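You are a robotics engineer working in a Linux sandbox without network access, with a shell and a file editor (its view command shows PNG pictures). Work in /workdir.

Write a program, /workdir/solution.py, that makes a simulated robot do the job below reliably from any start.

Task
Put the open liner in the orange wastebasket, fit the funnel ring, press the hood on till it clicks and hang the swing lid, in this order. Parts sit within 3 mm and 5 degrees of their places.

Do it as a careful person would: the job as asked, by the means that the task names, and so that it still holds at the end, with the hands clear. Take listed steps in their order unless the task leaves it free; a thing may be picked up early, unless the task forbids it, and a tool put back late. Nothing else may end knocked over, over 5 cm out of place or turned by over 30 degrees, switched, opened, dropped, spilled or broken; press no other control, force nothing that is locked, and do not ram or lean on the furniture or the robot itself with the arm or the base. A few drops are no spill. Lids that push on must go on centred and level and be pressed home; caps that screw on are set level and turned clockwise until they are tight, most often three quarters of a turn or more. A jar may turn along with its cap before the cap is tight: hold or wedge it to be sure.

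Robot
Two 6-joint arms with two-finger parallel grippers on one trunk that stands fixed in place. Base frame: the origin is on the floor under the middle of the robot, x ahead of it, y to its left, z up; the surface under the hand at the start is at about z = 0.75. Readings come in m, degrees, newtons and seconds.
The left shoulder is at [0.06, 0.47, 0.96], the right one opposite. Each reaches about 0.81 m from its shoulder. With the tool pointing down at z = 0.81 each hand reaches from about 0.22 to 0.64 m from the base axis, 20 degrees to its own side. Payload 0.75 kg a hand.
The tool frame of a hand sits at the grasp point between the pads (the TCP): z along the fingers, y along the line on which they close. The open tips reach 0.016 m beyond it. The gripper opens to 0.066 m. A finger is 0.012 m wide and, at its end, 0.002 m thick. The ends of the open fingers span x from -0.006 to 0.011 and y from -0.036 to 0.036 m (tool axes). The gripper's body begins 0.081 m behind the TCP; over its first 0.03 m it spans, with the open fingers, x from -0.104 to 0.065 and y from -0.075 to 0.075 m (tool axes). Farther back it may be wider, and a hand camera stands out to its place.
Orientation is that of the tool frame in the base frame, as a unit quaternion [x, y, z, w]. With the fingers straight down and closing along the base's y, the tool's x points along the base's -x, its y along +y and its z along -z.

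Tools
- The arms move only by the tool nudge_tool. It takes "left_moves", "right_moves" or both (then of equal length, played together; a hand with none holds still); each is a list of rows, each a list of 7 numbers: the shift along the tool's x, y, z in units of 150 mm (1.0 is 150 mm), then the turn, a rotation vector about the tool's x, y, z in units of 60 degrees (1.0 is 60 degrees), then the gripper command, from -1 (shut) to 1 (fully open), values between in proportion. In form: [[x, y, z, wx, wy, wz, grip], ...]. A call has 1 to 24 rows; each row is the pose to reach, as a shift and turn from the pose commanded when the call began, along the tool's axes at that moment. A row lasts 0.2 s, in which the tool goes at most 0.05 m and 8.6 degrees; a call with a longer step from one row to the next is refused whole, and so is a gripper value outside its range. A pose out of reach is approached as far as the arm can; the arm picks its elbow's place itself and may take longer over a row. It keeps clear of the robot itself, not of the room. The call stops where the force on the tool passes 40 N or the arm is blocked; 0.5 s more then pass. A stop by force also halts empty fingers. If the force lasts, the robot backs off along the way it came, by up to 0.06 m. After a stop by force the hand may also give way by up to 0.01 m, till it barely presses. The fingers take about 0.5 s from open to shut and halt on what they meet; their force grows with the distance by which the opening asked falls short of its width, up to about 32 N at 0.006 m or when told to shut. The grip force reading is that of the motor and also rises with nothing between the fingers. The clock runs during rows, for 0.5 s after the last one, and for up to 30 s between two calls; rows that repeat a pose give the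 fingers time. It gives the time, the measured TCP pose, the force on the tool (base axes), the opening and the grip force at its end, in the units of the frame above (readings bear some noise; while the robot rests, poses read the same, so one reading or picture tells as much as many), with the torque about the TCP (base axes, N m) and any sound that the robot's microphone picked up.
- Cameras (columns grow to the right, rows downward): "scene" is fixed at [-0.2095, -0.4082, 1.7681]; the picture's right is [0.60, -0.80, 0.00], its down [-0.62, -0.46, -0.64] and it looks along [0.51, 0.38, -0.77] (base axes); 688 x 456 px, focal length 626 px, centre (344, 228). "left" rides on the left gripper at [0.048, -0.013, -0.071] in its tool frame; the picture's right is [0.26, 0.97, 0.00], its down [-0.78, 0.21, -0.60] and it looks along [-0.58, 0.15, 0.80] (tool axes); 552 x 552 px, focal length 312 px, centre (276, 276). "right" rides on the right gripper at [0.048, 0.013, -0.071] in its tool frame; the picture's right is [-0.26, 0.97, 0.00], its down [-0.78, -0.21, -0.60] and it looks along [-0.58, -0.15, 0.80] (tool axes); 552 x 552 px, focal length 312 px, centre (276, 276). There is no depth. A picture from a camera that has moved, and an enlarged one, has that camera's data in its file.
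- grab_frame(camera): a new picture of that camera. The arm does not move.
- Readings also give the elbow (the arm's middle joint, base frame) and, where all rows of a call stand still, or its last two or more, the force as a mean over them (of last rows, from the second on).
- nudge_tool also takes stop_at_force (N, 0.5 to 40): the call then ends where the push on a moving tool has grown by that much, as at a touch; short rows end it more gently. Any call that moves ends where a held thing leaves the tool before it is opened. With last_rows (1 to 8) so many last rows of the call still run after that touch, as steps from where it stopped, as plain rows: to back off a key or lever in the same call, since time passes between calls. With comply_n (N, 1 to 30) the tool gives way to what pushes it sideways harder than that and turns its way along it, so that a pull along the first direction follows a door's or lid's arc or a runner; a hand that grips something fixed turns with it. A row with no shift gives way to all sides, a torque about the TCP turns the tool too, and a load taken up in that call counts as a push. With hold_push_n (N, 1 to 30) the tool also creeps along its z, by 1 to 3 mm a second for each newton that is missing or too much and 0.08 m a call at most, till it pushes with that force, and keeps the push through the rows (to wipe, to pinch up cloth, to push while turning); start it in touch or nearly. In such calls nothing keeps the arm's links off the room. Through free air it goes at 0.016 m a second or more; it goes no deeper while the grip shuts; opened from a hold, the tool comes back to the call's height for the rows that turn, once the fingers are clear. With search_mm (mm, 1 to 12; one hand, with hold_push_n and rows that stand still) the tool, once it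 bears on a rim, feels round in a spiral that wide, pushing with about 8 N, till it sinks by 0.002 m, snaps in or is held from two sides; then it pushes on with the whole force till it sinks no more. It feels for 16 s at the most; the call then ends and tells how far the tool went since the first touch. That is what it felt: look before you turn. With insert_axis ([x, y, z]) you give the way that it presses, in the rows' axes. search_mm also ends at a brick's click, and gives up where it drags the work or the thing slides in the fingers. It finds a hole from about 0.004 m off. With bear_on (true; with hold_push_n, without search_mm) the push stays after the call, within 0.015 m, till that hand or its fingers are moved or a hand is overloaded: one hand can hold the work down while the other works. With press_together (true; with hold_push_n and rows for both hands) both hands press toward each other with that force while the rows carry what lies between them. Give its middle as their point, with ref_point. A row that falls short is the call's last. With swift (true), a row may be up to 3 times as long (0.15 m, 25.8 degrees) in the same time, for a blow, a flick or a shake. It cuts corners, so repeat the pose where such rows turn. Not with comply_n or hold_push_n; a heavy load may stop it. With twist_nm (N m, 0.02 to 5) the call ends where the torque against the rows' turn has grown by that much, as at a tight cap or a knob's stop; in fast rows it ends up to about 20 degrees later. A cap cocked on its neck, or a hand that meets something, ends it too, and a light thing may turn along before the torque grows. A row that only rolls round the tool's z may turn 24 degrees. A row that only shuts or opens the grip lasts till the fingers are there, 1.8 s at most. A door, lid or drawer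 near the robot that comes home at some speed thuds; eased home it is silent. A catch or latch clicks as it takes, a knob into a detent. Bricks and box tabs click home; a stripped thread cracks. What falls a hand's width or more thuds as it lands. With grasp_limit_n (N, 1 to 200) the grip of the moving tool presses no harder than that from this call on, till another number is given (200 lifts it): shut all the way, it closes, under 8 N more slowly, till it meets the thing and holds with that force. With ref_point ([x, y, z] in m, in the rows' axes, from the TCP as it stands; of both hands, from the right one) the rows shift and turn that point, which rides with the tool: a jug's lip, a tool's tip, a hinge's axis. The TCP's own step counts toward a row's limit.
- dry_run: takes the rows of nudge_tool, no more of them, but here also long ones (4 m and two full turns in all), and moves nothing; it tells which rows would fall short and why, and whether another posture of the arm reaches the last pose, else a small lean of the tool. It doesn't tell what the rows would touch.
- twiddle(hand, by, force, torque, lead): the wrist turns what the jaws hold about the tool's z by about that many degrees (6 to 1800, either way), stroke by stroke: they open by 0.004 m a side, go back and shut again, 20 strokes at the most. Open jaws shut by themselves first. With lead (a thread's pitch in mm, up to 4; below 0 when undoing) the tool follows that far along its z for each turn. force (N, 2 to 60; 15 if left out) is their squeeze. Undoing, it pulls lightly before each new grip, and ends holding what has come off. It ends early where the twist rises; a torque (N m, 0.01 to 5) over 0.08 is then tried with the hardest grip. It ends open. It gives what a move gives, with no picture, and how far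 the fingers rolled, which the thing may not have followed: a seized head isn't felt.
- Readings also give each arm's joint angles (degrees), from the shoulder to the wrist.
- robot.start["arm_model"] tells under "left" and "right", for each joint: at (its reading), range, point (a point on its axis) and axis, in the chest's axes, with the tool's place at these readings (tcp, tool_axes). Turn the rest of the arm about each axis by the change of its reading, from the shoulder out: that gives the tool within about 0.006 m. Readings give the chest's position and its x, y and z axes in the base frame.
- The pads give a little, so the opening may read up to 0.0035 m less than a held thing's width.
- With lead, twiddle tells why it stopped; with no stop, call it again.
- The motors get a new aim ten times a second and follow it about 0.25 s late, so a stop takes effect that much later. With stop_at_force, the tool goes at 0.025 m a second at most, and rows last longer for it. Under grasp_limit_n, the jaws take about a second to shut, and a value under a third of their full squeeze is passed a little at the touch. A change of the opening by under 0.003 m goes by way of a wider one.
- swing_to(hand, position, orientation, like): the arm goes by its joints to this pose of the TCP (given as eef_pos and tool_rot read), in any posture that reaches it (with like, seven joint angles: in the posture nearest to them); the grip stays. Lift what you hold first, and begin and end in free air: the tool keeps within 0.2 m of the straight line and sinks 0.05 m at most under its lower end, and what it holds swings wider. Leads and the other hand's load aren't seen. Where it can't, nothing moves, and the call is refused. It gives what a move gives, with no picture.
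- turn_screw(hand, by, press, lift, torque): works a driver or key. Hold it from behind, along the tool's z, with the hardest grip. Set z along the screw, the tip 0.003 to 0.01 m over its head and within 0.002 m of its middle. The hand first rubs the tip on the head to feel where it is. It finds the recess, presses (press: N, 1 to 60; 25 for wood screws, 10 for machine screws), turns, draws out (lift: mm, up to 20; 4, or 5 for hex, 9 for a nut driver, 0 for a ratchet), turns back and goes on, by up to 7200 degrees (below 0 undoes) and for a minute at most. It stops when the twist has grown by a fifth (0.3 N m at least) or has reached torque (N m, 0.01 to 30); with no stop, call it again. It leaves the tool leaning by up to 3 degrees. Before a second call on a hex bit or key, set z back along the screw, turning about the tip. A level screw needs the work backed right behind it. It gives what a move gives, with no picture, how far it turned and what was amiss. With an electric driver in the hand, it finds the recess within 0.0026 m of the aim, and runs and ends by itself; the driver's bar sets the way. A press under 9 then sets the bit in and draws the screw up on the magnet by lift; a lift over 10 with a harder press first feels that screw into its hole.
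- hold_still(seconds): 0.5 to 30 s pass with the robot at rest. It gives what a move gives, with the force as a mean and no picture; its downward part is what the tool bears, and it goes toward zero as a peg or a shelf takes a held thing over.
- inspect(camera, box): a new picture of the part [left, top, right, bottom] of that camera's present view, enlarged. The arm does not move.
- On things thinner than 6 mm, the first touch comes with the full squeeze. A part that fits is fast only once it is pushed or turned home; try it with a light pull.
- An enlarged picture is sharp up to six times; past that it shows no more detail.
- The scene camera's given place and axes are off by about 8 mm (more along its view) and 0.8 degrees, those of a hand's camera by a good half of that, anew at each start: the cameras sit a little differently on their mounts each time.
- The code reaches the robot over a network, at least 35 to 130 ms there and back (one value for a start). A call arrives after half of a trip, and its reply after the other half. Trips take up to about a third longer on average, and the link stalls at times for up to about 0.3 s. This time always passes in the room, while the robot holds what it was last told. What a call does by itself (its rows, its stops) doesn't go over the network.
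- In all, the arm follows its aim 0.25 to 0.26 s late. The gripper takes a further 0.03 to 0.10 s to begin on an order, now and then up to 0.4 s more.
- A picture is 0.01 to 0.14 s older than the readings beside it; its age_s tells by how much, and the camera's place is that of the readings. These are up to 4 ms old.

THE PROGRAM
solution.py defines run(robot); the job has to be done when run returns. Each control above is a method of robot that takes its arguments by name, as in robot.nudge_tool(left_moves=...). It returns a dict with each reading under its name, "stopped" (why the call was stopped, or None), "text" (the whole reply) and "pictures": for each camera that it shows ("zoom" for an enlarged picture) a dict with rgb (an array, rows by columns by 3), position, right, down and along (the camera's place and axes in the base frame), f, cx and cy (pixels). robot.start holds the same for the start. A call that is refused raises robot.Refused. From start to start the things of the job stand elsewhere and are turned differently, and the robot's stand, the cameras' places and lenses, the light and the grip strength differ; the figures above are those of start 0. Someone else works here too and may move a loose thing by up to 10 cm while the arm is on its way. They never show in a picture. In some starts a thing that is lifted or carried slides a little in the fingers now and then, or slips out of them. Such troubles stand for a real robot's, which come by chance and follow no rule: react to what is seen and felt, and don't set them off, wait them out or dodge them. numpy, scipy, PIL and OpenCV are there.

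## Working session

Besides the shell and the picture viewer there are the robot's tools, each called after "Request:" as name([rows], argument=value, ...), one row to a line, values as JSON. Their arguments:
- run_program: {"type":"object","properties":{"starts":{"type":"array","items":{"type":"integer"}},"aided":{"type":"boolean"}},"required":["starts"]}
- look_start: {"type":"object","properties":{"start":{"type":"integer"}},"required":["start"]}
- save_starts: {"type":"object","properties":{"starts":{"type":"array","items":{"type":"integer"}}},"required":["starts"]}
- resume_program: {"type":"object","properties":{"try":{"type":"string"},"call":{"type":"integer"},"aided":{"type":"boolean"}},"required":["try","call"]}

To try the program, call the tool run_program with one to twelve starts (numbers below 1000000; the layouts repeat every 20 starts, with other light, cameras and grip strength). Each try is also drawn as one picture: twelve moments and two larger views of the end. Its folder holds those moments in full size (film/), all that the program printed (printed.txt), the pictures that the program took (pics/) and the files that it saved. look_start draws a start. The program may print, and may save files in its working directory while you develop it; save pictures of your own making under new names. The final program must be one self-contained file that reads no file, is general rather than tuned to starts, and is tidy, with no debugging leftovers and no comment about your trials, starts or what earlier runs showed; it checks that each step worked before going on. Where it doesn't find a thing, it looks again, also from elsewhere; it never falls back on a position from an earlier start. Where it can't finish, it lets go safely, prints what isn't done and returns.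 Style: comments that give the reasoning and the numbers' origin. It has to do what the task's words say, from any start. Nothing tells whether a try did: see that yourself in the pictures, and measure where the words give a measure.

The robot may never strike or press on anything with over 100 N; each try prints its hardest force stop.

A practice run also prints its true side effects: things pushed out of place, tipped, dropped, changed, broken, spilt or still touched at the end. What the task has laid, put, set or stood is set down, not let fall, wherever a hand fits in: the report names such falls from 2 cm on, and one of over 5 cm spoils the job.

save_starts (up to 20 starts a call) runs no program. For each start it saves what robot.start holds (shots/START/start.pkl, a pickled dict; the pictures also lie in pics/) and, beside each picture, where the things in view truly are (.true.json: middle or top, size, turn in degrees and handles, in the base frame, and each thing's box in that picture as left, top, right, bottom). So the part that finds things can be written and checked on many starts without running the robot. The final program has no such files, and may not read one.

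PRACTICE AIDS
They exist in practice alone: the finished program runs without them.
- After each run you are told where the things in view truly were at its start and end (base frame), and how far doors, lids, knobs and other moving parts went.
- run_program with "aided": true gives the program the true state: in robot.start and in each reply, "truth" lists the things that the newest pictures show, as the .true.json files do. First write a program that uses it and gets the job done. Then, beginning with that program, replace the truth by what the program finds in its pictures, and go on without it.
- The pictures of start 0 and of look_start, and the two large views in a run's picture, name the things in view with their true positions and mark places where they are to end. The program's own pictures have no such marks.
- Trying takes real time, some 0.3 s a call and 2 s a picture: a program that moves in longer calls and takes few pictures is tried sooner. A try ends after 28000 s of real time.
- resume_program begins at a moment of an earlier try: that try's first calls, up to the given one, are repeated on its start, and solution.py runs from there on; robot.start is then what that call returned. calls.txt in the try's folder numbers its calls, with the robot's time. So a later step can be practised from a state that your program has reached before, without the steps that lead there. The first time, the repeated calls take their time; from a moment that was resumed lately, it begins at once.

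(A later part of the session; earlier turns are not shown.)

```bash
cd /workdir; cat src/e_plan.py
```

```text
# ---------------------------------------------------------------- choosing grips and views

TIP = shift(3 * MM, 0, 16 * MM)  # middle of the fingers' end in the tool frame
# Points on the gripper's hull: the body as the robot's description gives it, camera and wrist.
HULL = np.array([(x, y, z) for x in (-0.104, -0.02, 0.065) for y in (-0.075, 0, 0.075) for z in (-0.081, -0.111)]
                + [(x, y, -0.036) for x in (-0.023, 0.021) for y in (-0.045, 0.045)]
                + [(0.06, 0, -0.06), (0, 0, -0.16), (0, 0, -0.21)])
# Heights of the parts' feet in the finished basket: its floor is 4 mm thick, the ring's 2.5 mm
# flange lies on the 150 mm rim, the hood's plate on the flange, and the pins in the notches.
SEAT = {LINER: 4 * MM, RING: 127.5 * MM, HOOD: 137 * MM, LID: 156.8 * MM}
# Heights of the feet on the way: 3 cm over what is to be crossed; the ring droops by up to 5 cm.
TRAVEL = {LINER: 0.935, RING: 0.975, HOOD: 0.94, LID: 0.965}
LOOK_BACK = shift(z=-0.11)  # from here the hand's camera shows the whole part that it is about to grip

# A pinch: where the fingers' end goes (mm, part frame), the heading along which they close, their
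# slant from the vertical, the thickness between them (mm), and a cost for being less firm.
Pinch = collections.namedtuple("Pinch", "point closing slant thickness cost")
# A plan: `grip` is the tool in the part's frame, `turn` the part's turn from source to goal.
Plan = collections.namedtuple("Plan", "hand shape pinch grip source goal turn cost")


def pinches(shape, lean):
    """The ways to pinch a part. The hand may lean along the pinched wall, since the pads stay flat."""
    if shape is LINER:
        # Pinched in the middle of a wall, the liner bends and hangs 20 degrees askew; next to a corner
        # it hangs nearly straight. A hand that leans over the corner has to stay farther from it.
        for side in (1, -1):
            gap = 12 + 22 * max(0, np.tan(side * lean))
            cost = (gap - 12) / 3 + abs(lean) / (6 * DEG)  # a leaning finger also meets the basket's rim sooner
            yield Pinch((side * (60.8 - gap), 46.8, 121), 90, 0, 1.5, cost)
            yield Pinch((60.1, -side * (47.5 - gap), 121), 0, 0, 1.5, cost + 1)
    elif shape is RING:
        # The slope leaves upright fingers only 3 mm of the flange. Slanted ones get deep enough
        # for the outer one to prop up the funnel, once the ring has drooped to 51 to 58 degrees.
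        for (slant, depth), along in itertools.product(((40, 16), (35, 13.5), (30, 11)), (0, -20, 20)):
            inward, z = depth * np.sin(slant * DEG), 23.75 - depth * np.cos(slant * DEG)
            cost = (40 - slant) / 4 + abs(along) / 8
            yield Pinch((along, 58.1 - inward, z), 90, slant, 7, cost)
            yield Pinch((70.6 - inward, along, z), 0, slant, 7, cost + 0.5)
    elif shape is HOOD:
        yield Pinch((61.7, 0, 30), 0, 0, 4.9, 0)  # a gable
    else:
        yield Pinch((0, 0, 32.5), 90, 0, 5.4, 0)  # the tab, across
        yield Pinch((0, 0, 33), 0, 0, 43.2, 2)  # and along


def grips(shape):
    """Pinches, their tool poses in the part's frame and their leans."""
    for lean, half, flip in itertools.product(np.arange(-56, 57, 8) * DEG, (0, np.pi), (0, np.pi)):
        for pinch in pinches(shape, lean):
            wall = spin(z=half) @ shift(*np.multiply(pinch.point, MM)) @ spin(z=(pinch.closing - 90) * DEG)
            yield pinch, wall @ spin(x=-pinch.slant * DEG) @ spin(y=lean) @ spin(z=flip) @ DOWN @ inverse(TIP), abs(lean)


def clearance(points, shape, frame):
    """Least distance of points from the box round a part."""
    local = apply(inverse(frame), points) - (0, 0, shape.size[2] / 2)
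    return np.linalg.norm(np.maximum(np.abs(local) - shape.size * (1, 1, 0.5), 0), axis=1).min()


def raised(frame, height):
    """The pose with its origin at this height."""
    return shift(z=height - frame[2, 3]) @ frame


def carry_path(start, end, turn, height):
    """Poses of a part on its way from over start to over end. It turns late, away from the clutter."""
    start, end = raised(start, height), raised(end, height)
    return [shift(*(start[:3, 3] + (end - start)[:3, 3] * share)) @ spin(z=turn * share ** 1.5)
            @ shift(*-start[:3, 3]) @ start for share in np.linspace(0, 1, 13)]


def solve_path(hand, tools):
    """Joint angles along tool poses, or None if the arm cannot follow them without a jump."""
    path = []
    for tool in tools:
        path.append(hand.linkage.solve(tool))
        if path[-1] is None or np.abs(path[-1] - path[-2:][0]).max() > 60 * DEG:
            return None


def crowding(shape, frame, pinch, grip, obstacles):
    """Cost of gripping or releasing a part at frame, for the hand's nearness to other things."""
    tool = frame @ grip
    hull, body = apply(tool, HULL), apply(frame, shape.points[::10])
    tips = apply(tool @ TIP, [(0, side * (pinch.thickness / 2 + 20) * MM, 0) for side in (-1, 1)])
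    around = np.r_[hull, tips, apply(tool @ LOOK_BACK, HULL)]
    room = min([hull[:, 2].min() - TABLE] + [
        clearance(around, *other) for other in obstacles if clearance(frame[None, :3, 3], *other) > 0.02])
    # The clutter is behind the parts, so the hand should not jut out beyond its part.
    jut = hull[:, 0].max() - body[:, 0].max() if frame[2, 3] < TABLE + MM else -1
    return max(0, jut + 0.01) / 0.012 + max(0, 0.03 - room) / 0.007 if room > 8 * MM else np.inf


def plan_transfer(hands, shape, source, target, obstacles):
    """Chooses hand, grip and turn for taking a part from source to target; None if there is no way."""
    options, height = [], TRAVEL[shape]
    for hand, (pinch, grip, lean) in itertools.product(hands, grips(shape)):
        pick = source @ grip
        ends = solve_path(hand, [pick @ LOOK_BACK, pick, raised(source, height) @ grip])
        for half in (0, np.pi) * (ends is not None):
            goal = target @ spin(z=half)
            over = solve_path(hand, [raised(goal, height) @ grip, goal @ grip])
            # An elbow bent by 28 degrees leaves 2 cm of reach for lining the part up.
            if over is None or over[:, 2].min() < hand.linkage.crank + 28 * DEG:
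                continue
            stretch = max(0, 55 * DEG - np.r_[ends, over][:, 2].min())
            grazing = max(0, (pick @ hand.mount)[2, 2] + 0.65)  # the camera should look down on the part
            cost = (pinch.cost + (lean / (22 * DEG)) ** 2 + stretch / (8 * DEG) + 12 * grazing
                    + sum(crowding(shape, frame, pinch, grip, obstacles) for frame in (source, goal)))
            turn = (heading(goal) - heading(source) + np.pi) % (2 * np.pi) - np.pi
            options += [Plan(hand, shape, pinch, grip, source, goal, way, cost + abs(way) / (150 * DEG))
                        for way in (turn, turn - np.copysign(2 * np.pi, turn)) if cost < np.inf]
    for plan in sorted(options, key=lambda plan: plan.cost):
        path = [source] + carry_path(source, plan.goal, plan.turn, height) + [plan.goal]
        if solve_path(plan.hand, [frame @ plan.grip for frame in path]) is not None:
            return plan
    return None


def plan_route(hands, shape, source, seat, obstacles, spots):
    """The direct transfer to the seat or, if that is much more awkward, one by way of a free spot.

    Returns the list of transfers, empty if there is no way.
    """
    direct = plan_transfer(hands, shape, source, seat, obstacles)
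    best = (direct.cost, [direct]) if direct else (np.inf, [])
    regrip = 8  # what a second grip costs
    for (x, y), yaw in itertools.product(spots, np.arange(0, 180, 20) * DEG):
        halt = shift(x, y, TABLE) @ spin(z=yaw)
        if best[0] < regrip + 3 or min(clearance(apply(halt, shape.points), *other) for other in obstacles) < 0.02:
            continue
        second = plan_transfer(hands, shape, halt, seat, obstacles)
        first = second and second.cost + regrip < best[0] and plan_transfer(hands, shape, source, halt, obstacles)
        if first and first.cost + second.cost + regrip < best[0]:
            best = (first.cost + second.cost + regrip, [first, second])
    return best[1]


def arm_points(hand, angles):
    """Points on the gripper's hull and along the forearm."""
    frames = hand.linkage.frames(angles)
    return np.concatenate([apply(frames[5], HULL), apply(frames[5], [(0, -0.036, 0.016), (0, 0.036, 0.016)]),
                           np.linspace(frames[2][:3, 3], frames[4][:3, 3], 6)])


def plan_view(hand, bodies, target, elevations, busy, screens, other_eye, start=None):
    """The tool pose from which the hand's camera shows most of the bodies' contours, or None.

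    The hand keeps clear of the busy points, also on its way from the joint angles start. Screens
    are triangles that hide things. A view at right angles to that from other_eye is preferred,
    since each camera judges depth poorly.
    """
    options = []
    for azimuth, elevation, distance, up in itertools.product(
            range(0, 360, 15), range(25, 66, 10), (0.28, 0.33, 0.39, 0.46), (1, -1)):
        eye = (shift(*target) @ spin(z=azimuth * DEG) @ spin(y=-elevation * DEG) @ shift(x=distance))[:3, 3]
        tool = hand.looking(eye, target, (0, 0, up))
        angles = hand.linkage.solve(tool)
        if angles is None or abs(angles[3]) > 100 * DEG:
            continue
        way = [angles] if start is None else np.linspace(angles, start, 5)[:-1]
        points = np.concatenate([arm_points(hand, step) for step in way])
        room = np.linalg.norm(points[:, None] - busy, axis=2).min()
        # Behind the basket stand tall things; in front of it nothing is higher than 0.97 m.
        if points[:, 2].min() < 0.99 or points[points[:, 2] < 1.1, 0].max(initial=0) > target[0] + 0.03 or room < 0.07:
            continue
        square = np.linalg.norm(np.cross(unit(eye - target), unit(other_eye - target)))
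        steep = max(0, elevations[0] - elevation, elevation - elevations[1])
        options.append(((0.5 if start is None else 2) * square - 2.5 * distance + 5 * min(room, 0.11) - 0.1 * abs(angles[3]) - steep / 40, tool))

    def merit(option):
        tool = option[1]
        camera, shares = tool @ hand.mount, []
        hiding = np.concatenate([*screens, apply(tool, gripper_surface(FULL_OPENING))])
        for body in bodies:
            index, contour = body.shape.visible((inverse(body.pose) @ camera)[:3, 3])
            rim = apply(body.pose, body.shape.points[index[contour]][::4])
            seen = apply(inverse(camera), rim)
            others = [apply(other.pose, other.shape.triangles) for other in bodies if other is not body]
            inside = (np.abs(seen[:, :2]) < 0.8 * seen[:, 2:]).all(1)
            shares.append((inside & ~behind(np.concatenate([hiding, *others]), camera[:3, 3], rim)).mean())
        return option[0] + np.average(np.log(np.add(shares, 0.05)), weights=(2, 1))

    return max(sorted(options, key=lambda option: -option[0])[:25], key=merit, default=(0, None))[1]
```

```bash
cd /workdir; cat src/f_job.py
```

```text
# ---------------------------------------------------------------- how the parts go in

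def tipped(pivot, rise_x, rise_y):
    """A tilt about a low point (mm) that makes a part rise by these angles (degrees) along x and y."""
    return about(np.multiply(pivot, MM), np.array([rise_y, -rise_x, 0]) * DEG)


def way_in(shape, side, droop):
    """The poses, relative to its seat, through which a part goes in; it is lined up at the first.

    The arms are good to about 2 mm, the hood's and the lid's fits to 1.5 and 1.1 mm. So these
    go in tilted: the low end dips in with room to spare and slides up to its wall, which leaves
    the whole play for the high end. Should it slide too far, the light basket gives way.
    `side` has the signs (x, y) of the low end.
    """
    x, y = side
    if shape is LINER:
        steps = [((0, 0, height), np.eye(4)) for height in (160, 60, 0)]
    elif shape is RING:
        # The far edge is set on the rim; the near one follows till the finger under it nears the rim.
        low, last = (tipped((75 * x, 62.5 * y, 22.5), -x * angle, -y * angle) for angle in (droop, 6.5 if y else 5.5))
        steps = [((2 * x, 2 * y, 9), low), ((x, y, -1), low), ((0, 0, -1), last)]
    elif shape is HOOD:
        # The skirt is 15.5 mm deep, and the tilt lifts the next corners by 10.5 mm.
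        low = tipped((76.5 * x, 64 * y, 0), -4 * x, -4.8 * y)
        steps = [((10 * x, 10 * y, 22), low), ((-2 * x, -2 * y, 6), low), ((-2 * x, -2 * y, 5), np.eye(4))]
    else:
        # The lid's ends meet the gables from 15 mm over the seat on; the tilt lifts one end by 12 mm.
        low = tipped((58.2 * x, 0, 22), -6 * x, 0)
        steps = [((-8 * x, 0, 21), low), ((1.8 * x, 0, 5), low), ((1.2 * x, 0, 1), np.eye(4))]
    return [shift(*np.multiply(step, MM)) @ tilt for step, tilt in steps]


# ---------------------------------------------------------------- the job

ORDER = (LINER, RING, HOOD, LID)
CLOSELY = (2 * MM,) * 3 + (0.7 * DEG,) * 3
TRACKED = (1.5 * MM,) * 3 + (0.1 * DEG, 0.1 * DEG, 0.5 * DEG)
LYING = (8 * MM, 8 * MM, 3 * MM, 1 * DEG, 1 * DEG, 4 * DEG)
ROUGHLY = (5 * MM,) * 3 + (3 * DEG,) * 3
RETURNED = (1 * MM,) * 3 + (0.2 * DEG,) * 3  # a camera that has come back to a post
ON_TOOL = (0.3 * MM,) * 3 + (0.1 * DEG,) * 3  # a camera in the frame of its own hand
UNTOUCHED = (0.5 * MM, 0.5 * MM, 0.2 * MM, 0.1 * DEG, 0.1 * DEG, 0.2 * DEG)
NUDGED = (3 * MM, 3 * MM, 0.3 * MM, 0.3 * DEG, 0.3 * DEG, 1.5 * DEG)
NEAR_SEARCH = (11, 7, 5, 3, 2.5)


class Job:
    def __init__(self, robot):
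        self.rig = Rig(robot)
        self.stack = BASKET  # the basket with all that is fitted to it, as one shape
        self.fitted = {}  # shape -> pose in the basket's frame
        self.plan = None  # of the part that is in a hand
        self.in_hand = None  # that part's pose in the tool frame
        self.observer = None  # the hand that watches the basket
        self.posts = []  # its joint angles at each post, the present one first, and its readings' correction
        self.basket = None  # the basket's pose as it sees it

    # ------------------------------------------------------------ finding

    def survey(self):
        """Finds the basket and all parts, from enough places to calibrate both arms as well."""
        rig, missing = self.rig, []
        for hand, shapes in ((rig.left, [BASKET, LINER, LID]), (rig.right, [BASKET, RING, HOOD])):
            missing += rig.search(hand, shapes, looks=3)
        for shape in missing:
            if shape.name not in rig.spot_of:
                self.find(shape)

    def find(self, shape):
        """Searches the whole table with one hand, then the other."""
        rig = self.rig
        side = rig.place(shape)[1, 3] if shape.name in rig.spot_of else 0
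        for hand in sorted(rig.hands, key=lambda hand: -hand.side * side):
            if not rig.search(hand, [shape]):
                return
        raise Trouble(f"the {shape.name} is not to be seen")

    def seat(self, shape, basket):
        """Where the part belongs. The lid goes by the hood, since it hangs in that."""
        base = self.fitted[HOOD] @ shift(z=-SEAT[HOOD]) if shape is LID else np.eye(4)
        return basket @ base @ shift(z=SEAT[shape])

    def post_observer(self, plan):
        """Sends the free hand to where its camera sees the part go in, and has it fix the basket's pose.

        The liner fills the view of the hand that holds it, so for that the observer has two posts.
        """
        rig, hand, shape = self.rig, plan.hand, plan.shape
        observer, basket = rig.other(hand), rig.place(BASKET)
        hover = raised(plan.goal, TRAVEL[shape]) if shape is LINER else shift(z=0.02) @ plan.goal
        way = carry_path(plan.source, plan.goal, plan.turn, TRAVEL[shape])[6:] + [plan.goal]
        busy = np.concatenate([np.r_[arm_points(hand, hand.linkage.angles(frame @ plan.grip)),
                                     apply(frame, shape.points[::20])] for frame in way])
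        # The liner is tall and its slant shows best from the side; the rest is seen from above.
        height, elevations = (0.18, (25, 35)) if shape is LINER else (0.16, (35, 55))
        scene = ([Body(hover, FIXED, shape), Body(basket, FIXED, self.stack)], apply(basket, (0, 0, height)),
                 elevations, busy, [apply(hover @ plan.grip, gripper_surface(0.005))])
        views = [plan_view(observer, *scene, (hover @ plan.grip @ hand.mount)[:3, 3])]
        if views[0] is None:
            raise Trouble("there is no place from which to watch the basket")
        if shape is LINER:
            second = plan_view(observer, *scene, (views[0] @ observer.mount)[:3, 3], observer.linkage.angles(views[0]))
            views += [] if second is None else [second]
        self.observer, self.posts, observer.opening = observer, [], FULL_OPENING
        for view in views:
            (observer.go if self.posts else observer.visit)(view)
            rig.rest(1)
            picture = rig.picture(observer, apply(basket, (0, 0, 0.11)))
            seen = rig.relocate(observer, self.stack, picture)
            correction = inverse(seen) @ picture.camera.pose @ inverse(observer.as_read() @ observer.mount)
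            self.posts.insert(0, (observer.aim, correction))
            print("  post", (apply(inverse(basket), (view @ observer.mount)[:3, 3]) / MM).round())  #D
        self.basket = rig.place(BASKET)
        self.posts = [(angles, self.basket @ correction) for angles, correction in self.posts]

    # ------------------------------------------------------------ fetching

    def pick(self, plan):
        """Grips the part, looking again on the way down and just before the fingers close."""
        rig, hand, shape, source = self.rig, plan.hand, plan.shape, plan.source
        on_table = source[2, 3] < TABLE + MM
        # Under the ring's flange, and between liner and basket, there is little room for a finger.
        hand.opening = min(FULL_OPENING, (plan.pinch.thickness + (16 if shape is RING else 24)) * MM)
        hand.visit(source @ plan.grip @ LOOK_BACK)
        if on_table and shape is not LINER:  # too little of the liner shows to learn from
            source = same_way(rig.relocate(hand, shape, rig.picture(hand)), source)
        else:
            source = self.confirm(hand, shape, source)
        hand.glide(source @ plan.grip @ shift(z=-0.035))
        for attempt in range(3):
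            found = self.confirm(hand, shape, source)
            if attempt and np.linalg.norm(offset(found @ plan.grip, hand.tool())[:3]) < 2.5 * MM:
                break
            source = found
            hand.land(source @ plan.grip, source @ plan.grip @ shift(z=-0.012), 1.2 * MM, sway=0.4)
        print("  landed", fmt(offset(found @ plan.grip, hand.tool())))  #D
        hand.grip(0)
        print("  width", hand.width(), rig.reading[hand.name + "_grasp_force"])  #D
        self.plan, self.in_hand = plan._replace(source=found), inverse(plan.grip)
        self.check_grip()
        hand.glide(shift(z=0.04) @ hand.tool(), 0.25)
        hand.glide(raised(found, TRAVEL[shape]) @ plan.grip)
        self.check_grip()

    def confirm(self, hand, shape, frame):
        """Checks in a new picture that a part still lies near frame; returns the pose refined."""
        picture, fits = self.rig.picture(hand), []
        picture.camera.doubt = np.array(ON_TOOL)
        for doubt, reaches in ((CLOSELY, NEAR_SEARCH), (LYING, WIDE_SEARCH)):
            part = Body(frame, doubt, shape)
            fit([picture], [part], reaches)
            fits.append((*picture.support(part), part.pose))
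            print("  confirm %.2f/%d" % fits[-1][:2], fmt(offset(frame, part.pose)))  #D
            if fits[-1][0] > 0.8:
                break
        support, count, found = max(fits, key=lambda entry: entry[0])
        if support < 0.6 and count > 25:
            raise Trouble(f"the {shape.name} has been moved")
        return found if count > 25 else frame

    def check_grip(self):
        """The pads give, so the opening reads a little under the part's thickness."""
        thickness, width = self.plan.pinch.thickness * MM, self.plan.hand.width()
        if not max(0.5 * MM, thickness - 5 * MM) < width < thickness + 4 * MM:
            raise Trouble(f"the {self.plan.shape.name} is not in the fingers")

    def carry(self, start, end, turn):
        """Takes the held part from over start to over end, turning the way of turn."""
        plan = self.plan
        turn += (heading(end) - heading(start) - turn + np.pi) % (2 * np.pi) - np.pi
        plan.hand.move([plan.hand.angles_for(frame @ plan.grip)
                        for frame in carry_path(start, end, turn, TRAVEL[plan.shape])], 0.6)
        self.check_grip()

    def set_down(self, frame):
        """Lowers the held part onto the table and lets it go."""
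        plan = self.plan
        plan.hand.glide(shift(z=0.05) @ frame @ plan.grip)
        plan.hand.glide(frame @ plan.grip, 0.15)
        self.release(np.eye(4))

    def release(self, course):
        """Opens the fingers by no more than there is room for, and draws them back along their length."""
        plan, hand = self.plan, self.plan.hand
        hand.grip(hand.width() + {LINER: 2.5, RING: 7}.get(plan.shape, 12) * MM)
        self.plan = None
        hand.glide(hand.tool() @ course @ shift(z=-0.035) @ inverse(course), 0.15)
        hand.opening += 0.01
        hand.glide(hand.tool() @ shift(z=-0.075))

    # ------------------------------------------------------------ fitting

    def measure(self, shape, starts, basket_doubt, doubt=ROUGHLY):
        """Fits a part, from the best of several first guesses, and the basket to both hands' pictures.

        The observer has seen the basket uncovered from its posts, so its views are the reference.
        """
        rig, observer, pictures = self.rig, self.observer, []
        middle = apply(starts[0], (0, 0, shape.size[2] / 2)) * 0.6 + apply(self.basket, (0, 0, 0.1)) * 0.4
        for angles, correction in self.posts:
            if pictures:
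                observer.move([angles])
            rig.rest()
            pictures.append(rig.picture(observer, middle, 0.125 + 0.4 * max(0, middle[2] - 0.9)))
            pictures[-1].camera = Body(correction @ observer.as_read() @ observer.mount,
                                       FIXED if len(self.posts) == 1 else RETURNED)
        self.posts.reverse()
        watching = list(pictures)
        if shape is not LINER or not self.plan:
            pictures.append(rig.picture(rig.other(observer)))
        cameras, fits = [picture.camera.pose for picture in pictures], []
        for start in starts:
            for picture, camera in zip(pictures, cameras):
                picture.camera.pose = camera
            bodies = part, stack = Body(start, doubt, shape), Body(self.basket, basket_doubt, self.stack)
            fit(pictures, bodies)
            fits.append((agreement(watching, part, bodies), agreement(watching, stack, bodies), part.pose, stack.pose))
            notes = (notes if len(fits) > 1 else []) + [(sum(fits[-1][:2]), len(fits), " ".join("%.2f/%d" % p.support(b, bodies) for p in pictures for b in bodies), "cam", fmt(offset(cameras[-1], pictures[-1].camera.pose)), "basket", fmt(offset(self.basket, stack.pose)))]  #D
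            if fits[-1][0] > 0.76 and fits[-1][1] > 0.6:
                break
        *shares, frame, basket = max(fits, key=lambda entry: entry[0] + entry[1])
        print("  fit %d of" % len(fits), *max(notes)[1:]); keep(self, shape, pictures, cameras, starts, basket_doubt, frame, basket)  #D
        if shares[0] < 0.55 or shares[1] < 0.45:
            raise Trouble(f"the {shape.name} and the basket do not show as they should")
        self.basket = basket
        return frame

    def measure_held(self, basket_doubt=UNTOUCHED, doubt=ROUGHLY):
        """As measure, for the part in the hand, which may have swung or slid about the pinch."""
        plan, tool = self.plan, self.plan.hand.tool()
        pinch, frame = apply(tool @ TIP, (0, 0, -8 * MM)), tool @ self.in_hand
        # It droops about the pinched wall, by giving way, and swings about the closing line, by slipping.
        axis = unit(np.cross((0, 0, 1), tool[:3, 1])) * np.sign(tool[:3, 1] @ (frame[:3, 3] - pinch))
        starts = [about(pinch, axis * droop * DEG) @ frame for droop in (0, 7, -7, 14, 21)]
        starts += [shift(z=-6 * MM) @ start for start in starts[:2]]
        starts += [about(pinch, tool[:3, 1] * swing * DEG) @ frame for swing in (-10, 10, -20, 20)]
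        held = self.measure(plan.shape, starts[:1] if doubt is TRACKED else starts, basket_doubt, doubt)
        self.in_hand = inverse(plan.hand.tool()) @ held
        print("  in hand", fmt(offset(inverse(plan.grip), self.in_hand)), "at", fmt(offset(same_way(self.seat(plan.shape, self.basket), held), held)), plan.hand.width()); tru(self.rig.reading, plan.shape)  #D
        return held

    def tools_in(self):
        """The seat, the held part's poses on its way in, and the tool poses that bring it there."""
        plan, shape, tool = self.plan, self.plan.shape, self.plan.hand.tool()
        held = tool @ self.in_hand
        seat = same_way(self.seat(shape, self.basket), held)
        across = np.array([plan.pinch.closing == 0, plan.pinch.closing == 90])
        side = np.where((plan.grip @ TIP)[:2, 3] > 0, -1, 1)  # the end away from the fingers
        if shape is HOOD:
            # Its low corner pushes the ring back where that juts out over the rim.
            jut = (inverse(seat) @ self.basket @ self.fitted[RING])[:2, 3]
            side = np.where(np.abs(jut) > 0.7 * MM, np.sign(jut), side)
        droop = np.arcsin(-held[2, :2] @ (side * across)) / DEG
        frames = [seat @ step for step in way_in(shape, side * across if shape is RING else side, max(droop, 7))]
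        tools = [frame @ inverse(self.in_hand) for frame in frames]
        if shape is RING:
            # Its grip is a hinge, so the hand need not turn as the near edge comes down.
            hinge = np.r_[-side * across * (RING.size[:2] - 4.4 * MM), RING.size[2]]
            tools[2] = shift(*apply(frames[2], hinge) - apply(frames[1], hinge)) @ tools[1]
        if shape is LINER:
            # It is let go short of the floor, by 15 mm at most, before the outer finger's back meets the rim.
            backs = [(np.linspace(*FINGER_EDGES[0], 30) + (0, 1.8 * MM, 0)) * (x, y, 1) for x in (-0.5, 1) for y in (-1, 1)]
            backs = apply(inverse(self.basket) @ tools[2], np.concatenate(backs))
            lowest = backs[(np.abs(backs[:, :2]) > (71.8 * MM, 59.3 * MM)).any(1), 2].min(initial=1)
            lift = shift(z=np.clip(149.5 * MM - lowest, 1 * MM, 15 * MM))
            frames[2], tools[2] = lift @ frames[2], lift @ tools[2]
        return seat, frames, tools

    def line_up(self, basket_doubt):
        """Brings the held part to the start of its way in, and corrects that by the pictures."""
        hand = self.plan.hand
        for attempt in range(5):
            held = self.measure_held(basket_doubt if attempt == 0 else UNTOUCHED)
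            _, frames, tools = self.tools_in()
            miss = offset(frames[0], held)
            print("  miss", fmt(miss))  #D
            # The demand eases a little from try to try, since the joints' friction sets a limit.
            if attempt and np.abs(miss / ((MM, MM, 1.5 * MM) + (DEG, DEG, 0.6 * DEG))).max() < 1 + attempt / 2:
                return tools
            hand.land(tools[0], shift(*(tools[0] - tools[1])[:3, 3] * 0.012 / np.linalg.norm((tools[0] - tools[1])[:3, 3])) @ tools[0])
            self.check_grip()
        raise Trouble(f"the {self.plan.shape.name} cannot be lined up")

    def insert(self):
        """Puts the held part in its seat; backs out and tries again if it has caught on an edge."""
        plan, hand, shape = self.plan, self.plan.hand, self.plan.shape
        if shape is RING:
            droop = (54 - plan.pinch.slant) * DEG
            axis = unit(np.cross((plan.grip @ TIP)[:3, 3] * (plan.pinch.closing == 0, plan.pinch.closing == 90, 0), (0, 0, -1)))
            self.in_hand = self.in_hand @ about(apply(plan.grip @ TIP, (0, 0, -0.013)), -axis * droop)
        hand.glide(shift(z=0.012) @ self.tools_in()[2][0])
        for attempt in range(3):
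            tools = self.line_up(NUDGED if attempt else UNTOUCHED)
            if shape is LINER:
                hand.follow(tools[1:2], 0.3)
                self.measure_held(doubt=TRACKED)
                tools = self.tools_in()[2]
                hand.land(tools[2], shift(z=0.012) @ tools[2], sway=0.4)
            else:
                hand.follow(tools[1:])
            grip = self.in_hand
            if shape is RING:
                self.in_hand = inverse(hand.tool()) @ self.tools_in()[1][2]
            held = self.measure_held(NUDGED, TRACKED if shape is LINER else ROUGHLY)
            seat, frames, _ = self.tools_in()
            low = apply(inverse(frames[2]) @ held, shape.points)[:, 2] - shape.points[:, 2]
            print("  went in", fmt(offset(frames[2], held)), "highest %.1f" % (low.max() / MM), self.rig.reading[hand.name + "_contact_force"])  #D
            if low.max() < {LINER: 12, RING: 7, HOOD: 6, LID: 5}[shape] * MM:
                return seat
            hand.glide(shift(z=0.01) @ tools[0], 0.2)
            self.in_hand = grip
        raise Trouble(f"the {shape.name} does not go in")

    def press(self):
        """Presses the hood down by its gable, harder step by step, till it clicks."""
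        hand = self.plan.hand
        for k in range(8):
            hand.move([hand.aim + hand.angles_for(shift(z=-4 * MM) @ hand.tool()) - hand.read()], 0.1)
            print("  push", self.rig.reading[hand.name + "_contact_force"], self.rig.reading.get("heard")); tru(self.rig.reading, HOOD)  #D
            if self.rig.reading.get("heard"):
                break
        hand.play([hand.read()] * 2)

    def inspect(self, shape, seat):
        """Measures how the part sits; returns its pose in the basket's frame."""
        frame = self.measure(shape, [seat], NUDGED)
        frame = inverse(self.basket) @ same_way(frame, self.basket)
        print("  sits", fmt(offset(self.seat(shape, np.eye(4)), frame)))  #D
        self.rig.rest(); tru(self.rig.reading, shape)  #D
        return frame

    def mount(self, shape):
        rig = self.rig
        others = [(other, rig.place(other)) for other in (self.stack, *ORDER)
                  if other is not shape and other not in self.fitted]
        spots = [rig.place(other)[:2, 3] for other in (shape, *self.fitted)]
        route = plan_route(rig.hands, shape, rig.place(shape), self.seat(shape, rig.place(BASKET)), others, spots)
        if not route:
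            raise Trouble(f"neither hand can take the {shape.name} to the basket")
        print("==", shape.name, [desc(plan) for plan in route], rig.reading["time_s"])  #D
        if len(route) > 1:
            rig.other(route[0].hand).park()
            self.pick(route[0])
            self.carry(self.plan.source, route[0].goal, route[0].turn)
            self.set_down(route[0].goal)
            route[0].hand.park()
            self.find(shape)
            route = [plan_transfer(rig.hands, shape, rig.place(shape), self.seat(shape, rig.place(BASKET)), others)]
            if route[0] is None:
                raise Trouble(f"neither hand can take the {shape.name} to the basket")
        plan = route[0]
        self.post_observer(plan)
        self.pick(plan)
        self.carry(self.plan.source, same_way(self.seat(shape, self.basket), plan.goal), plan.turn)
        seat = self.insert()
        if shape is HOOD:
            self.press()
        outward = np.sign(plan.grip[2, 1])  # the ring's lower finger leaves along its own back
        self.release(spin(x=-outward * 15 * DEG * (shape is RING)))
        frame = self.inspect(shape, seat)
        self.fitted[shape], self.stack = frame, self.stack.joined(shape, frame)
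        plan.hand.park()


def run(robot):
    job = Job(robot)
    job.survey()
    for shape in ORDER:
        for attempt in range(3):
            try:
                job.mount(shape)
                break
            except Trouble as trouble:
                print("TROUBLE", trouble)
                if job.plan and job.plan.hand.width() > 0.5 * MM:
                    return
                job.plan = None
                for hand in job.rig.hands:
                    hand.glide(hand.tool() @ shift(z=-0.04)) if hand.tool()[2, 3] < 0.95 else None
                    hand.park()
                job.find(shape)
                job.find(job.stack)
        else:
            return
```

```bash
cd /workdir; cat src/b_vision.py; cat dev/exp_base.py dev/dev.py dev/d.sh dev/sub.py
```

```text
# ---------------------------------------------------------------- pictures

def sample(image, pixels):
    """Bilinear lookup; pixels has the shape (rows, columns, 2)."""
    return cv2.remap(image, pixels.astype(np.float32), None, cv2.INTER_LINEAR,
                     borderMode=cv2.BORDER_REPLICATE)


def soft_step(value, low, high):
    """-1 up to low, +1 from high on."""
    return np.clip(2 * (value - low) / (high - low) - 1, -1, 1)


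class Body:
    """Something whose pose is estimated: a camera, or a part with its shape.

    `doubt` holds the standard deviations of the pose along and about its own axes.
    """

    def __init__(self, frame, doubt, shape=None):
        self.pose, self.doubt, self.shape = frame, np.array(doubt, float), shape


STANDING = (0.05, 0.05, 0.2 * MM, 0.1 * DEG, 0.1 * DEG, 0.5)  # free only on its support
FIXED = (0.01 * MM,) * 3 + (0.01 * DEG,) * 3
WIDE_SEARCH = (30, 18, 11, 7, 5, 3, 2.5)


class Picture:
    """A picture, its camera, and the grippers (triangles in the camera's frame) that hide things."""

    def __init__(self, data, camera, screens=()):
        self.rgb, self.camera, self.screens = data["rgb"], camera, list(screens)
        self.focal = data["f"]
        self.centre = np.array([data["cx"], data["cy"]]) - 0.5  # pixel centres are whole numbers
        self.limit = np.array(self.rgb.shape[1::-1])
        # The root evens out the noise and lifts edges in the dark parts.
        root = cv2.GaussianBlur(np.sqrt(self.rgb.astype(np.float32) / 255 + 0.01), (0, 0), 0.9)
        self.slope = [cv2.Sobel(root, cv2.CV_32F, *order) / 8 for order in ((1, 0), (0, 1))]
        self.noise = float(np.median(np.linalg.norm(self.slope[0], axis=2)))
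        self.colours = {}

    def pixels(self, points):
        """Points of the camera's frame in the picture."""
        return self.centre + self.focal * points[..., :2] / np.maximum(points[..., 2:], 1 * MM)

    def paint(self, triangles, scale=1.0, corner=(0, 0), size=None):
        """Mask of triangles (camera frame), scaled and cut out from corner on."""
        size = np.ceil(self.limit * scale).astype(int) if size is None else size
        mask = np.zeros(size[::-1], np.uint8)
        corners = (self.pixels(triangles) + 0.5) * scale - 0.5 - corner
        for triangle in np.round(np.clip(corners, -1e5, 1e5) * 8).astype(np.int32):
            cv2.fillConvexPoly(mask, triangle, 1, shift=3)
        return mask

    def colour(self, name):
        """Map from -1 to 1 of how much a pixel looks like the named colour."""
        if not self.colours:
            rgb = cv2.GaussianBlur(self.rgb.astype(np.float32), (0, 0), 1.2) + 4
            # The light's cast and strength come from the grey table: it fills most of the
            # picture's dull (chroma under 0.3) and not dark pixels.
            light = rgb.mean(2)
            dull = (np.ptp(rgb, axis=2) < 0.3 * rgb.max(2)) & (light > 0.6 * np.percentile(light, 85))
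            rgb /= np.median(rgb[dull], 0) if dull.any() else light.mean()
            red, green, blue = rgb.transpose(2, 0, 1)
            light = rgb.mean(2)
            around = cv2.medianBlur(np.uint8(np.clip(light * 120, 0, 255)), 41) / np.float32(120)
            self.colours = {
                "orange": np.minimum(soft_step(np.log(red / green), 0.12, 0.4), soft_step(red, 0.2, 0.4)),
                "black": -soft_step(red, 0.45, 0.8),
                "slate": np.minimum(soft_step(np.log(blue / red), 0.03, 0.2), -soft_step(blue, 1.0, 1.3)),
                "white": np.minimum(soft_step(light / np.maximum(around, 0.85), 1.0, 1.2),
                                    -soft_step(np.abs(np.log(red / blue)), 0.2, 0.4))}
        return self.colours[name]

    def grain(self, body):
        """The unit in which the body's edges are judged: a pixel, or more if it is close or enlarged."""
        shape = body.shape
        distance = np.linalg.norm(apply(body.pose, (0, 0, 0.8 * shape.size[2])) - self.camera.pose[:3, 3])
        return max(1.0, shape.slack * self.focal / distance / 1.3)

    def edges(self, body, others, reach, vote=False):
        """Looks for the body's edges within reach pixels of where its pose puts them.

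        Returns the edge points that should show (body frame), the edges' normals in the
        picture, the pixels found, their weights (0: none found) and the contour flags.
        """
        shape, view = body.shape, inverse(self.camera.pose) @ body.pose
        index, contour = shape.visible(inverse(view)[:3, 3])
        points = apply(view, shape.points[index])
        pixels = self.pixels(points)
        shown = (points[:, 2] > 0.02) & ((pixels > 3) & (pixels < self.limit - 4)).all(1)
        for screen in self.screens + [apply(inverse(self.camera.pose) @ other.pose, other.shape.triangles)
                                      for other in others if other is not body]:
            shown[shown] = ~behind(screen, np.zeros(3), points[shown])
        index, contour, pixels = index[shown], contour[shown], pixels[shown]
        if not len(index):
            return np.zeros((0, 3)), pixels, pixels, np.zeros(0), contour
        along = unit(self.pixels(apply(view, shape.points[index] + 0.1 * MM * shape.along[index])) - pixels)
        normal = along[:, ::-1] * (-1, 1)
        inward = self.pixels(apply(view, shape.points[index] + 0.1 * MM * (shape.face_a + shape.face_b)[index])) - pixels
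        normal *= np.where(dot(normal, inward) > 0, -1, 1)[:, None]
        steps = np.arange(-reach, reach + 0.25, 0.5)
        line = pixels[:, None] + normal[:, None] * steps[:, None]
        # Three parallel lines are averaged, against the grain.
        slope = np.stack([sum(sample(s, line + k * along[:, None]) for k in (-2, 0, 2)) / 3
                          for s in self.slope], -1)
        strength, stray = (np.linalg.norm(dot(slope, way[:, None, None]), axis=2) for way in (normal, along))
        middle = strength[:, 1:-1]
        peak = ((middle > strength[:, :-2]) & (middle >= strength[:, 2:])
                & (middle > 2.5 * stray[:, 1:-1]) & (middle > 0.002 + 1.5 * self.noise))
        merit = peak * np.minimum(middle / 0.03, 1)  # an edge counts fully from a slope of 0.03 a pixel on
        # On a contour, an edge at which the part's colour ends counts thrice as much as a shadow's or a glint's.
        for tint in set(shape.tints[index]):
            mine = contour & (shape.tints[index] == tint)
            drop = sum(np.sign(k) * sample(self.colour(tint), line[:, 1:-1] - k * normal[:, None]) for k in (-4, -2, 2, 4))
            merit[mine] *= np.clip(drop[mine] / 3, 0, 1) * 0.67 + 0.33
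        # Rims have edges side by side, and the nearest one is often the wrong one. So a wide search
        # first lets all points vote for a common shift, and then takes the edges nearest to that.
        expected, spread = np.zeros((len(index), 1)), reach
        if vote:
            shifts = np.array(list(itertools.product(np.linspace(-0.8, 0.8, 21) * reach, repeat=2)))
            shifts = shifts[np.linalg.norm(shifts, axis=1) < 0.81 * reach]
            nearness = np.exp(-(np.subtract.outer(steps[1:-1], steps) / (0.15 * reach)) ** 2)
            ballots = (merit[:, :, None] * nearness[None]).max(1) * np.where(contour, 1, 0.5)[:, None]
            votes = np.take_along_axis(ballots, np.round(2 * (normal @ shifts.T + reach)).astype(int), 1).sum(0)
            expected = normal @ shifts[np.argmax(votes * (1 - 0.1 * dot(shifts, shifts) / reach ** 2))][:, None]
            spread = reach / 2
        merit = merit * np.exp(-2 * ((steps[1:-1] - expected) / spread) ** 2)
        best, rows = merit.argmax(1) + 1, np.arange(len(index))
        a, b, c = (strength[rows, best + k] for k in (-1, 0, 1))
        distance = steps[best] + np.clip(0.25 * (a - c) / np.minimum(a - 2 * b + c, -1e-9), -0.5, 0.5)
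        weight = (merit.max(1) > 0) * np.minimum(b / 0.03, 1)
        return shape.points[index], normal, pixels + normal * distance[:, None], weight, contour

    def support(self, body, others=()):
        """Share of the body's contour that an edge confirms, and how many points show."""
        points, normal, found, weight, contour = self.edges(body, others, 3 * self.grain(body))
        miss = dot(self.pixels(apply(inverse(self.camera.pose) @ body.pose, points)) - found, normal)
        hits = (weight > 0) & (np.abs(miss) < 1.3 * self.grain(body))
        return (hits[contour].mean() if contour.any() else 0.0), int(contour.sum())


def fit(pictures, parts, reaches=WIDE_SEARCH):
    """Moves cameras and parts, each as its doubt allows, till the parts' edges meet the pictures'.

    Gauss-Newton on the distances across the edges, with Cauchy weights against clutter.
    Each entry of reaches is one new search for the edges, that many grains wide.
    """
    bodies = list({id(b): b for b in [p.camera for p in pictures] + list(parts)}.values())
    slot = {id(body): slice(6 * k, 6 * k + 6) for k, body in enumerate(bodies)}
    priors = [body.pose for body in bodies]
    stiffness = np.concatenate([body.doubt for body in bodies]) ** -2.0
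    for reach in reaches:
        matches = [(picture, part, picture.grain(part),
                    picture.edges(part, parts, reach * picture.grain(part), vote=reach > 5))
                   for picture in pictures for part in parts]
        for _ in range(3):
            hessian = np.diag(stiffness)
            gradient = stiffness * np.concatenate([offset(a, b.pose) for a, b in zip(priors, bodies)])
            for picture, part, grain, (points, normal, found, weight, contour) in matches:
                view = inverse(picture.camera.pose) @ part.pose
                seen = apply(view, points)
                miss = dot(picture.pixels(seen) - found, normal)
                pull = np.c_[normal, -dot(normal, seen[:, :2]) / seen[:, 2]] * picture.focal / seen[:, 2:]
                own = pull @ view[:3, :3]
                jacobian = np.zeros((len(points), len(gradient)))
                jacobian[:, slot[id(picture.camera)]] = -np.c_[pull, np.cross(seen, pull)]
                jacobian[:, slot[id(part)]] = np.c_[own, np.cross(points, own)]
                # Neighbouring points err alike, so each counts as a reading good to 2 grains only.
                trust = weight * np.where(contour, 1, 0.5) / (1 + (4 * miss / reach / grain) ** 2) / (2 * grain) ** 2
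                hessian += jacobian.T @ (jacobian * trust[:, None])
                gradient += jacobian.T @ (miss * trust)
            step = -np.linalg.solve(hessian, gradient)
            for body in bodies:
                body.pose = moved(body.pose, step[slot[id(body)]])


def agreement(pictures, body, others):
    """Share of the body's contour, over all pictures, that an edge confirms."""
    shares, counts = np.array([picture.support(body, others) for picture in pictures]).T
    return shares @ counts / max(counts.sum(), 1)


def guesses(picture, shape, rests, region, count=4):
    """The poses on the table at which the shape's colour and outline suit the picture best.

    A mask of the shape, ringed by a band that should have another colour, is slid over
    the colour map at a third of the size. Perspective changes the mask, so it is drawn
    anew for each 7 cm cell of the region ((x0, x1), (y0, y1)) and each 15 degrees.
    """
    scale, margin, cell = 1 / 3, 150, 0.07
    colour = cv2.resize(picture.colour(shape.colour), None, fx=scale, fy=scale, interpolation=cv2.INTER_AREA)
    for screen in picture.screens:
        colour[picture.paint(screen, scale, size=np.array(colour.shape[::-1])) > 0] = 0
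    colour = np.pad(colour, margin)
    to_camera, found = inverse(picture.camera.pose), []
    axes = [np.linspace(low + cell / 2, high - cell / 2, max(1, round((high - low) / cell)))
            for low, high in region]
    for (x, y), rest in itertools.product(itertools.product(*axes), rests):
        top = apply(shift(x, y, TABLE) @ rest, shape.painted.reshape(-1, 3))
        middle = apply(to_camera, np.array([x, y, top[:, 2].mean()]))
        spot = picture.pixels(middle)
        if middle[2] < 0.1 or (spot < 0).any() or (spot > picture.limit).any():
            continue
        slide = int(0.7 * cell * picture.focal * scale / middle[2]) + 1
        for yaw in np.arange(0, 180 if rest[2, 2] ** 2 > 0.99 else 360, 15) * DEG:
            view = to_camera @ shift(x, y, TABLE) @ spin(z=yaw) @ rest
            pixels = picture.pixels(apply(view, shape.triangles.reshape(-1, 3))) * scale
            corner = np.floor(pixels.min(0)).astype(int) - 5
            size = np.ceil(pixels.max(0)).astype(int) + 5 - corner
            low, high = corner + margin - slide, corner + margin + size + slide
            if (low < 0).any() or (high > colour.shape[::-1]).any():
                continue
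            window = colour[low[1]:high[1], low[0]:high[0]]
            if (window > 0).mean() < 0.03:
                break
            mask = picture.paint(apply(view, shape.painted), scale, corner, size)
            band = cv2.dilate(mask, np.ones((7, 7), np.uint8)) - mask
            score = cv2.matchTemplate(window, np.float32(mask / mask.sum() - band / band.sum()), cv2.TM_CCORR)
            _, best, _, at = cv2.minMaxLoc(score)
            ray = picture.camera.pose[:3, :3] @ np.r_[
                (spot + (np.array(at) - slide) / scale - picture.centre) / picture.focal, 1]
            eye = picture.camera.pose[:3, 3]
            place = eye + ray * (top[:, 2].mean() - eye[2]) / min(ray[2], -0.05)
            found.append((best / 2, shift(place[0], place[1], TABLE) @ spin(z=yaw) @ rest))
    chosen = []
    for score, frame in sorted(found, key=lambda entry: -entry[0]):
        if score > 0.2 and len(chosen) < count and all(
                np.linalg.norm(frame[:3, 3] - other[:3, 3]) > 0.03 or abs(frame[:3, 0] @ other[:3, 0]) < 0.85
                or frame[:3, 2] @ other[:3, 2] < 0.85 for other in chosen):
            chosen.append(frame)
    return chosen


def colour_match(picture, part, others=()):
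    """How well the part's colour fills its painted faces and ends at their border (up to 1)."""
    to_camera = inverse(picture.camera.pose)
    mask = picture.paint(apply(to_camera @ part.pose, part.shape.painted))
    band = cv2.dilate(mask, np.ones((13, 13), np.uint8)) - mask
    for screen in picture.screens + [apply(to_camera @ o.pose, o.shape.triangles) for o in others]:
        free = 1 - picture.paint(screen)
        mask, band = mask * free, band * free
    if not mask.any() or not band.any():
        return 0.0
    colour = picture.colour(part.shape.colour)
    return float(colour[mask > 0].mean() - colour[band > 0].mean()) / 2


def recognise(picture, shape, region, expected=(), rests=(np.eye(4),), least=150):
    """The best fit of a shape that lies on the table within the region, or None.

    At least `least` points of its contour must show. The picture's camera is left at the
    pose that goes with the fit.
    """
    camera, best = picture.camera.pose, (0, None, picture.camera.pose)
    for guess in [*expected, *guesses(picture, shape, rests, region)]:
        picture.camera.pose, part = camera, Body(guess, STANDING, shape)
        fit([picture], [part])
        (support, count), colour = picture.support(part), colour_match(picture, part)
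        if support > 0.68 and colour > 0.35 and count >= least and support + colour > best[0]:
            best = (support + colour, part, picture.camera.pose)
    picture.camera.pose = best[2]
    return best[1]


def camera_mount(hand, data):
    """Pose in the tool frame of a hand's camera, corrected by where its open fingers show.

    The camera sits some mm off its given place; the fingers are the reference that counts.
    data is a picture with fully open fingers; the nominal place is from the robot's description.
    """
    side = 1 if hand == "left" else -1
    nominal = from_axes((side * 0.2566, 0.9665, 0), (-0.7756, side * 0.206, -0.5968),
                        (-0.5768, side * 0.1529, 0.8025), (0.048, -side * 0.0125, -0.0715))
    picture = Picture(data, None)
    light = cv2.GaussianBlur(np.sqrt(picture.rgb.max(2).astype(np.float32) / 255), (0, 0), 1)
    points, along = [], []
    for finger, ((a, b), count) in itertools.product((1, -1), zip(FINGER_EDGES, (24, 8, 24))):
        points += list((np.linspace(a, b, count) + (0, 0.033, 0)) * (1, finger, 1))
        along += [(b - a) * (finger, 1, finger) / 100] * count
    points, along = np.array(points), np.array(along)

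    def project(error, points=points):
        return picture.pixels(apply(inverse(shift(*error[:3]) @ nominal @ spin(*error[3:])), points))

    error = np.zeros(6)
    outward = unit(project(error, points + along) - project(error))[:, ::-1] * (-1, 1)
    grid = np.array(list(itertools.product(range(-12, 13), range(-10, 11), range(-12, 13, 2)))) * MM
    pixels = project(error, points - grid[:, None])
    contrast = sample(light, pixels + 3 * outward) - sample(light, pixels - 3 * outward)
    error[:3] = grid[np.clip(contrast, -0.15, 0.15).mean(1).argmax()]
    stiffness = np.array((10 * MM,) * 3 + (0.7 * DEG,) * 3) ** -2.0
    for reach in (5, 3, 3):
        steps = np.arange(-reach, reach + 0.1, 0.25)
        line = project(error)[:, None] + outward[:, None] * steps[:, None]
        rise = sample(light, line + 0.75 * outward[:, None]) - sample(light, line - 0.75 * outward[:, None])
        miss = steps[rise.argmax(1)]
        trust = (rise.max(1) > 0.04) / (1 + (3 * miss / reach) ** 2)
        jacobian = np.array([dot(project(error + 1e-5 * e) - project(error), outward) / 1e-5 for e in np.eye(6)])
        error += np.linalg.solve(jacobian * trust @ jacobian.T + np.diag(stiffness),
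                                 jacobian @ (trust * miss) - stiffness * error)
    confirmed = (rise.max(1) > 0.04) & (np.abs(miss) < 1.1)
    return shift(*error[:3]) @ nominal @ spin(*error[3:]), confirmed.reshape(2, -1).mean(1).min()

import pickle as _pk, time
_print=print
def print(*a):
    t=' '.join(map(str,a)); open('diag.txt','a').write(t+'\n')
    if not t.startswith(' ') and not t.startswith('=='): _print(t)
class Log:
    """Development wrapper: records every call."""
    def __init__(s, robot):
        s._r = robot; s.start = robot.start; s.Refused = robot.Refused; s.log = [('start', {}, robot.start)]
    def __getattr__(s, name):
        def call(**kw):
            r = getattr(s._r, name)(**kw); s.log.append((name, kw, r))
            if r.get('heard') or r.get('stopped'): print('  !!', len(s.log)-1, name, r.get('heard'), r.get('stopped'))
            return r
        return call
    def save(s): _pk.dump(s.log, open('log.pkl', 'wb'))
def toolT(s,h): return pose(s[h+'_eef_pos'],Rotation.from_quat(s[h+'_tool_rot']).as_rotvec())
_run = run
def run(robot):
    np.set_printoptions(suppress=True, linewidth=200)
    robot = Log(robot)
    try: main(robot)
    finally: robot.save(); _pk.dump(KEPT, open('meas.pkl','wb')); print('cpu', round(time.process_time()))
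def fmt(v): return '[%s | %s]'%(' '.join('%.1f'%x for x in v[:3]/MM),' '.join('%.1f'%x for x in v[3:]/DEG))
def show(name,T): print(name, (T[:3,3]/MM).round(1), (Rotation.from_matrix(T[:3,:3]).as_euler('xyz')/DEG).round(1))
TN={'liner':'open liner','funnel ring':'funnel ring','hood':'basket hood','swing lid':'swing lid'}
def tru(r,shape):
    T={t['name']:t for t in r.get('truth',[])}; t=T.get(TN[shape.name]); b=T.get('orange wastebasket')
    if t and b:
        d=spin(z=-b['yaw']*DEG)[:3,:3]@(np.array(t['centre'])-b['centre'])/MM
        print('   TRUE',shape.name,d.round(1),'yaw',(t['yaw']-b['yaw']+90)%180-90 if 'yaw' in t else '','tilt',t.get('tilt',''),b['tilt'],t.get('top_z',''),'basket',b['centre'],b['yaw'])
def desc(p):
    if p is None: return 'NONE'
    W=spin(z=(p.pinch.closing-90)*DEG)[:3,0]
    return '%s %d,%d/%d l%2.0f t%4.0f c%.0f'%(p.hand.name[0],*p.pinch.point[:2],p.pinch.slant,np.arcsin(abs(p.grip[:3,2]@W))/DEG,p.turn/DEG,p.cost)
KEPT=[]
def keep(job,shape,pictures,cameras,starts,doubt,frame,basket):
    KEPT.append(dict(shape=shape.name,pics=[(dict(rgb=p.rgb,f=p.focal,cx=p.centre[0]+.5,cy=p.centre[1]+.5),c,p.screens,p.camera.pose,p.camera.doubt) for p,c in zip(pictures,cameras)],
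        starts=starts,doubt=doubt,prior=job.basket,frame=frame,basket=basket,fitted={s.name:f for s,f in job.fitted.items()},truth=job.rig.reading.get('truth'),call=len(job.rig.robot.log),
        tool=job.rig.other(job.observer).tool(),held=job.plan is not None))
main = _run
#!/bin/bash
# d.sh RUN FROM TO : diagnostics between two headings
sed -n "/^== $2/,/^== ${3:-zzz}/p" /workdir/runs/$1/diag.txt | grep -v 'seen \|relocate\|confirm\|  post\|landed' | sed 's/ basket \[0\.[0-9]*, .*//; s/  */ /g' | cut -c1-170
def sub(p,*pairs):
    p='/workdir/src/'+p; s=open(p).read()
    for a,b in zip(pairs[::2],pairs[1::2]):
        assert s.count(a)==1,(p,s.count(a),a)
        s=s.replace(a,b)
    open(p,'w').write(s)
def method(p,name,new):
    """replaces a def (to the next def/section of the same or lower indent)"""
    import re
    p='/workdir/src/'+p; s=open(p).read()
    m=re.search(r'^( *)def %s\(.*?(?=\n\n(?:\n|\1(?:def |# ---))|\Z)'%name,s,re.S|re.M); assert m,name
    open(p,'w').write(s[:m.start()]+new.strip('\n')+s[m.end():]+('\n' if m.end()==len(s) else ''))
```

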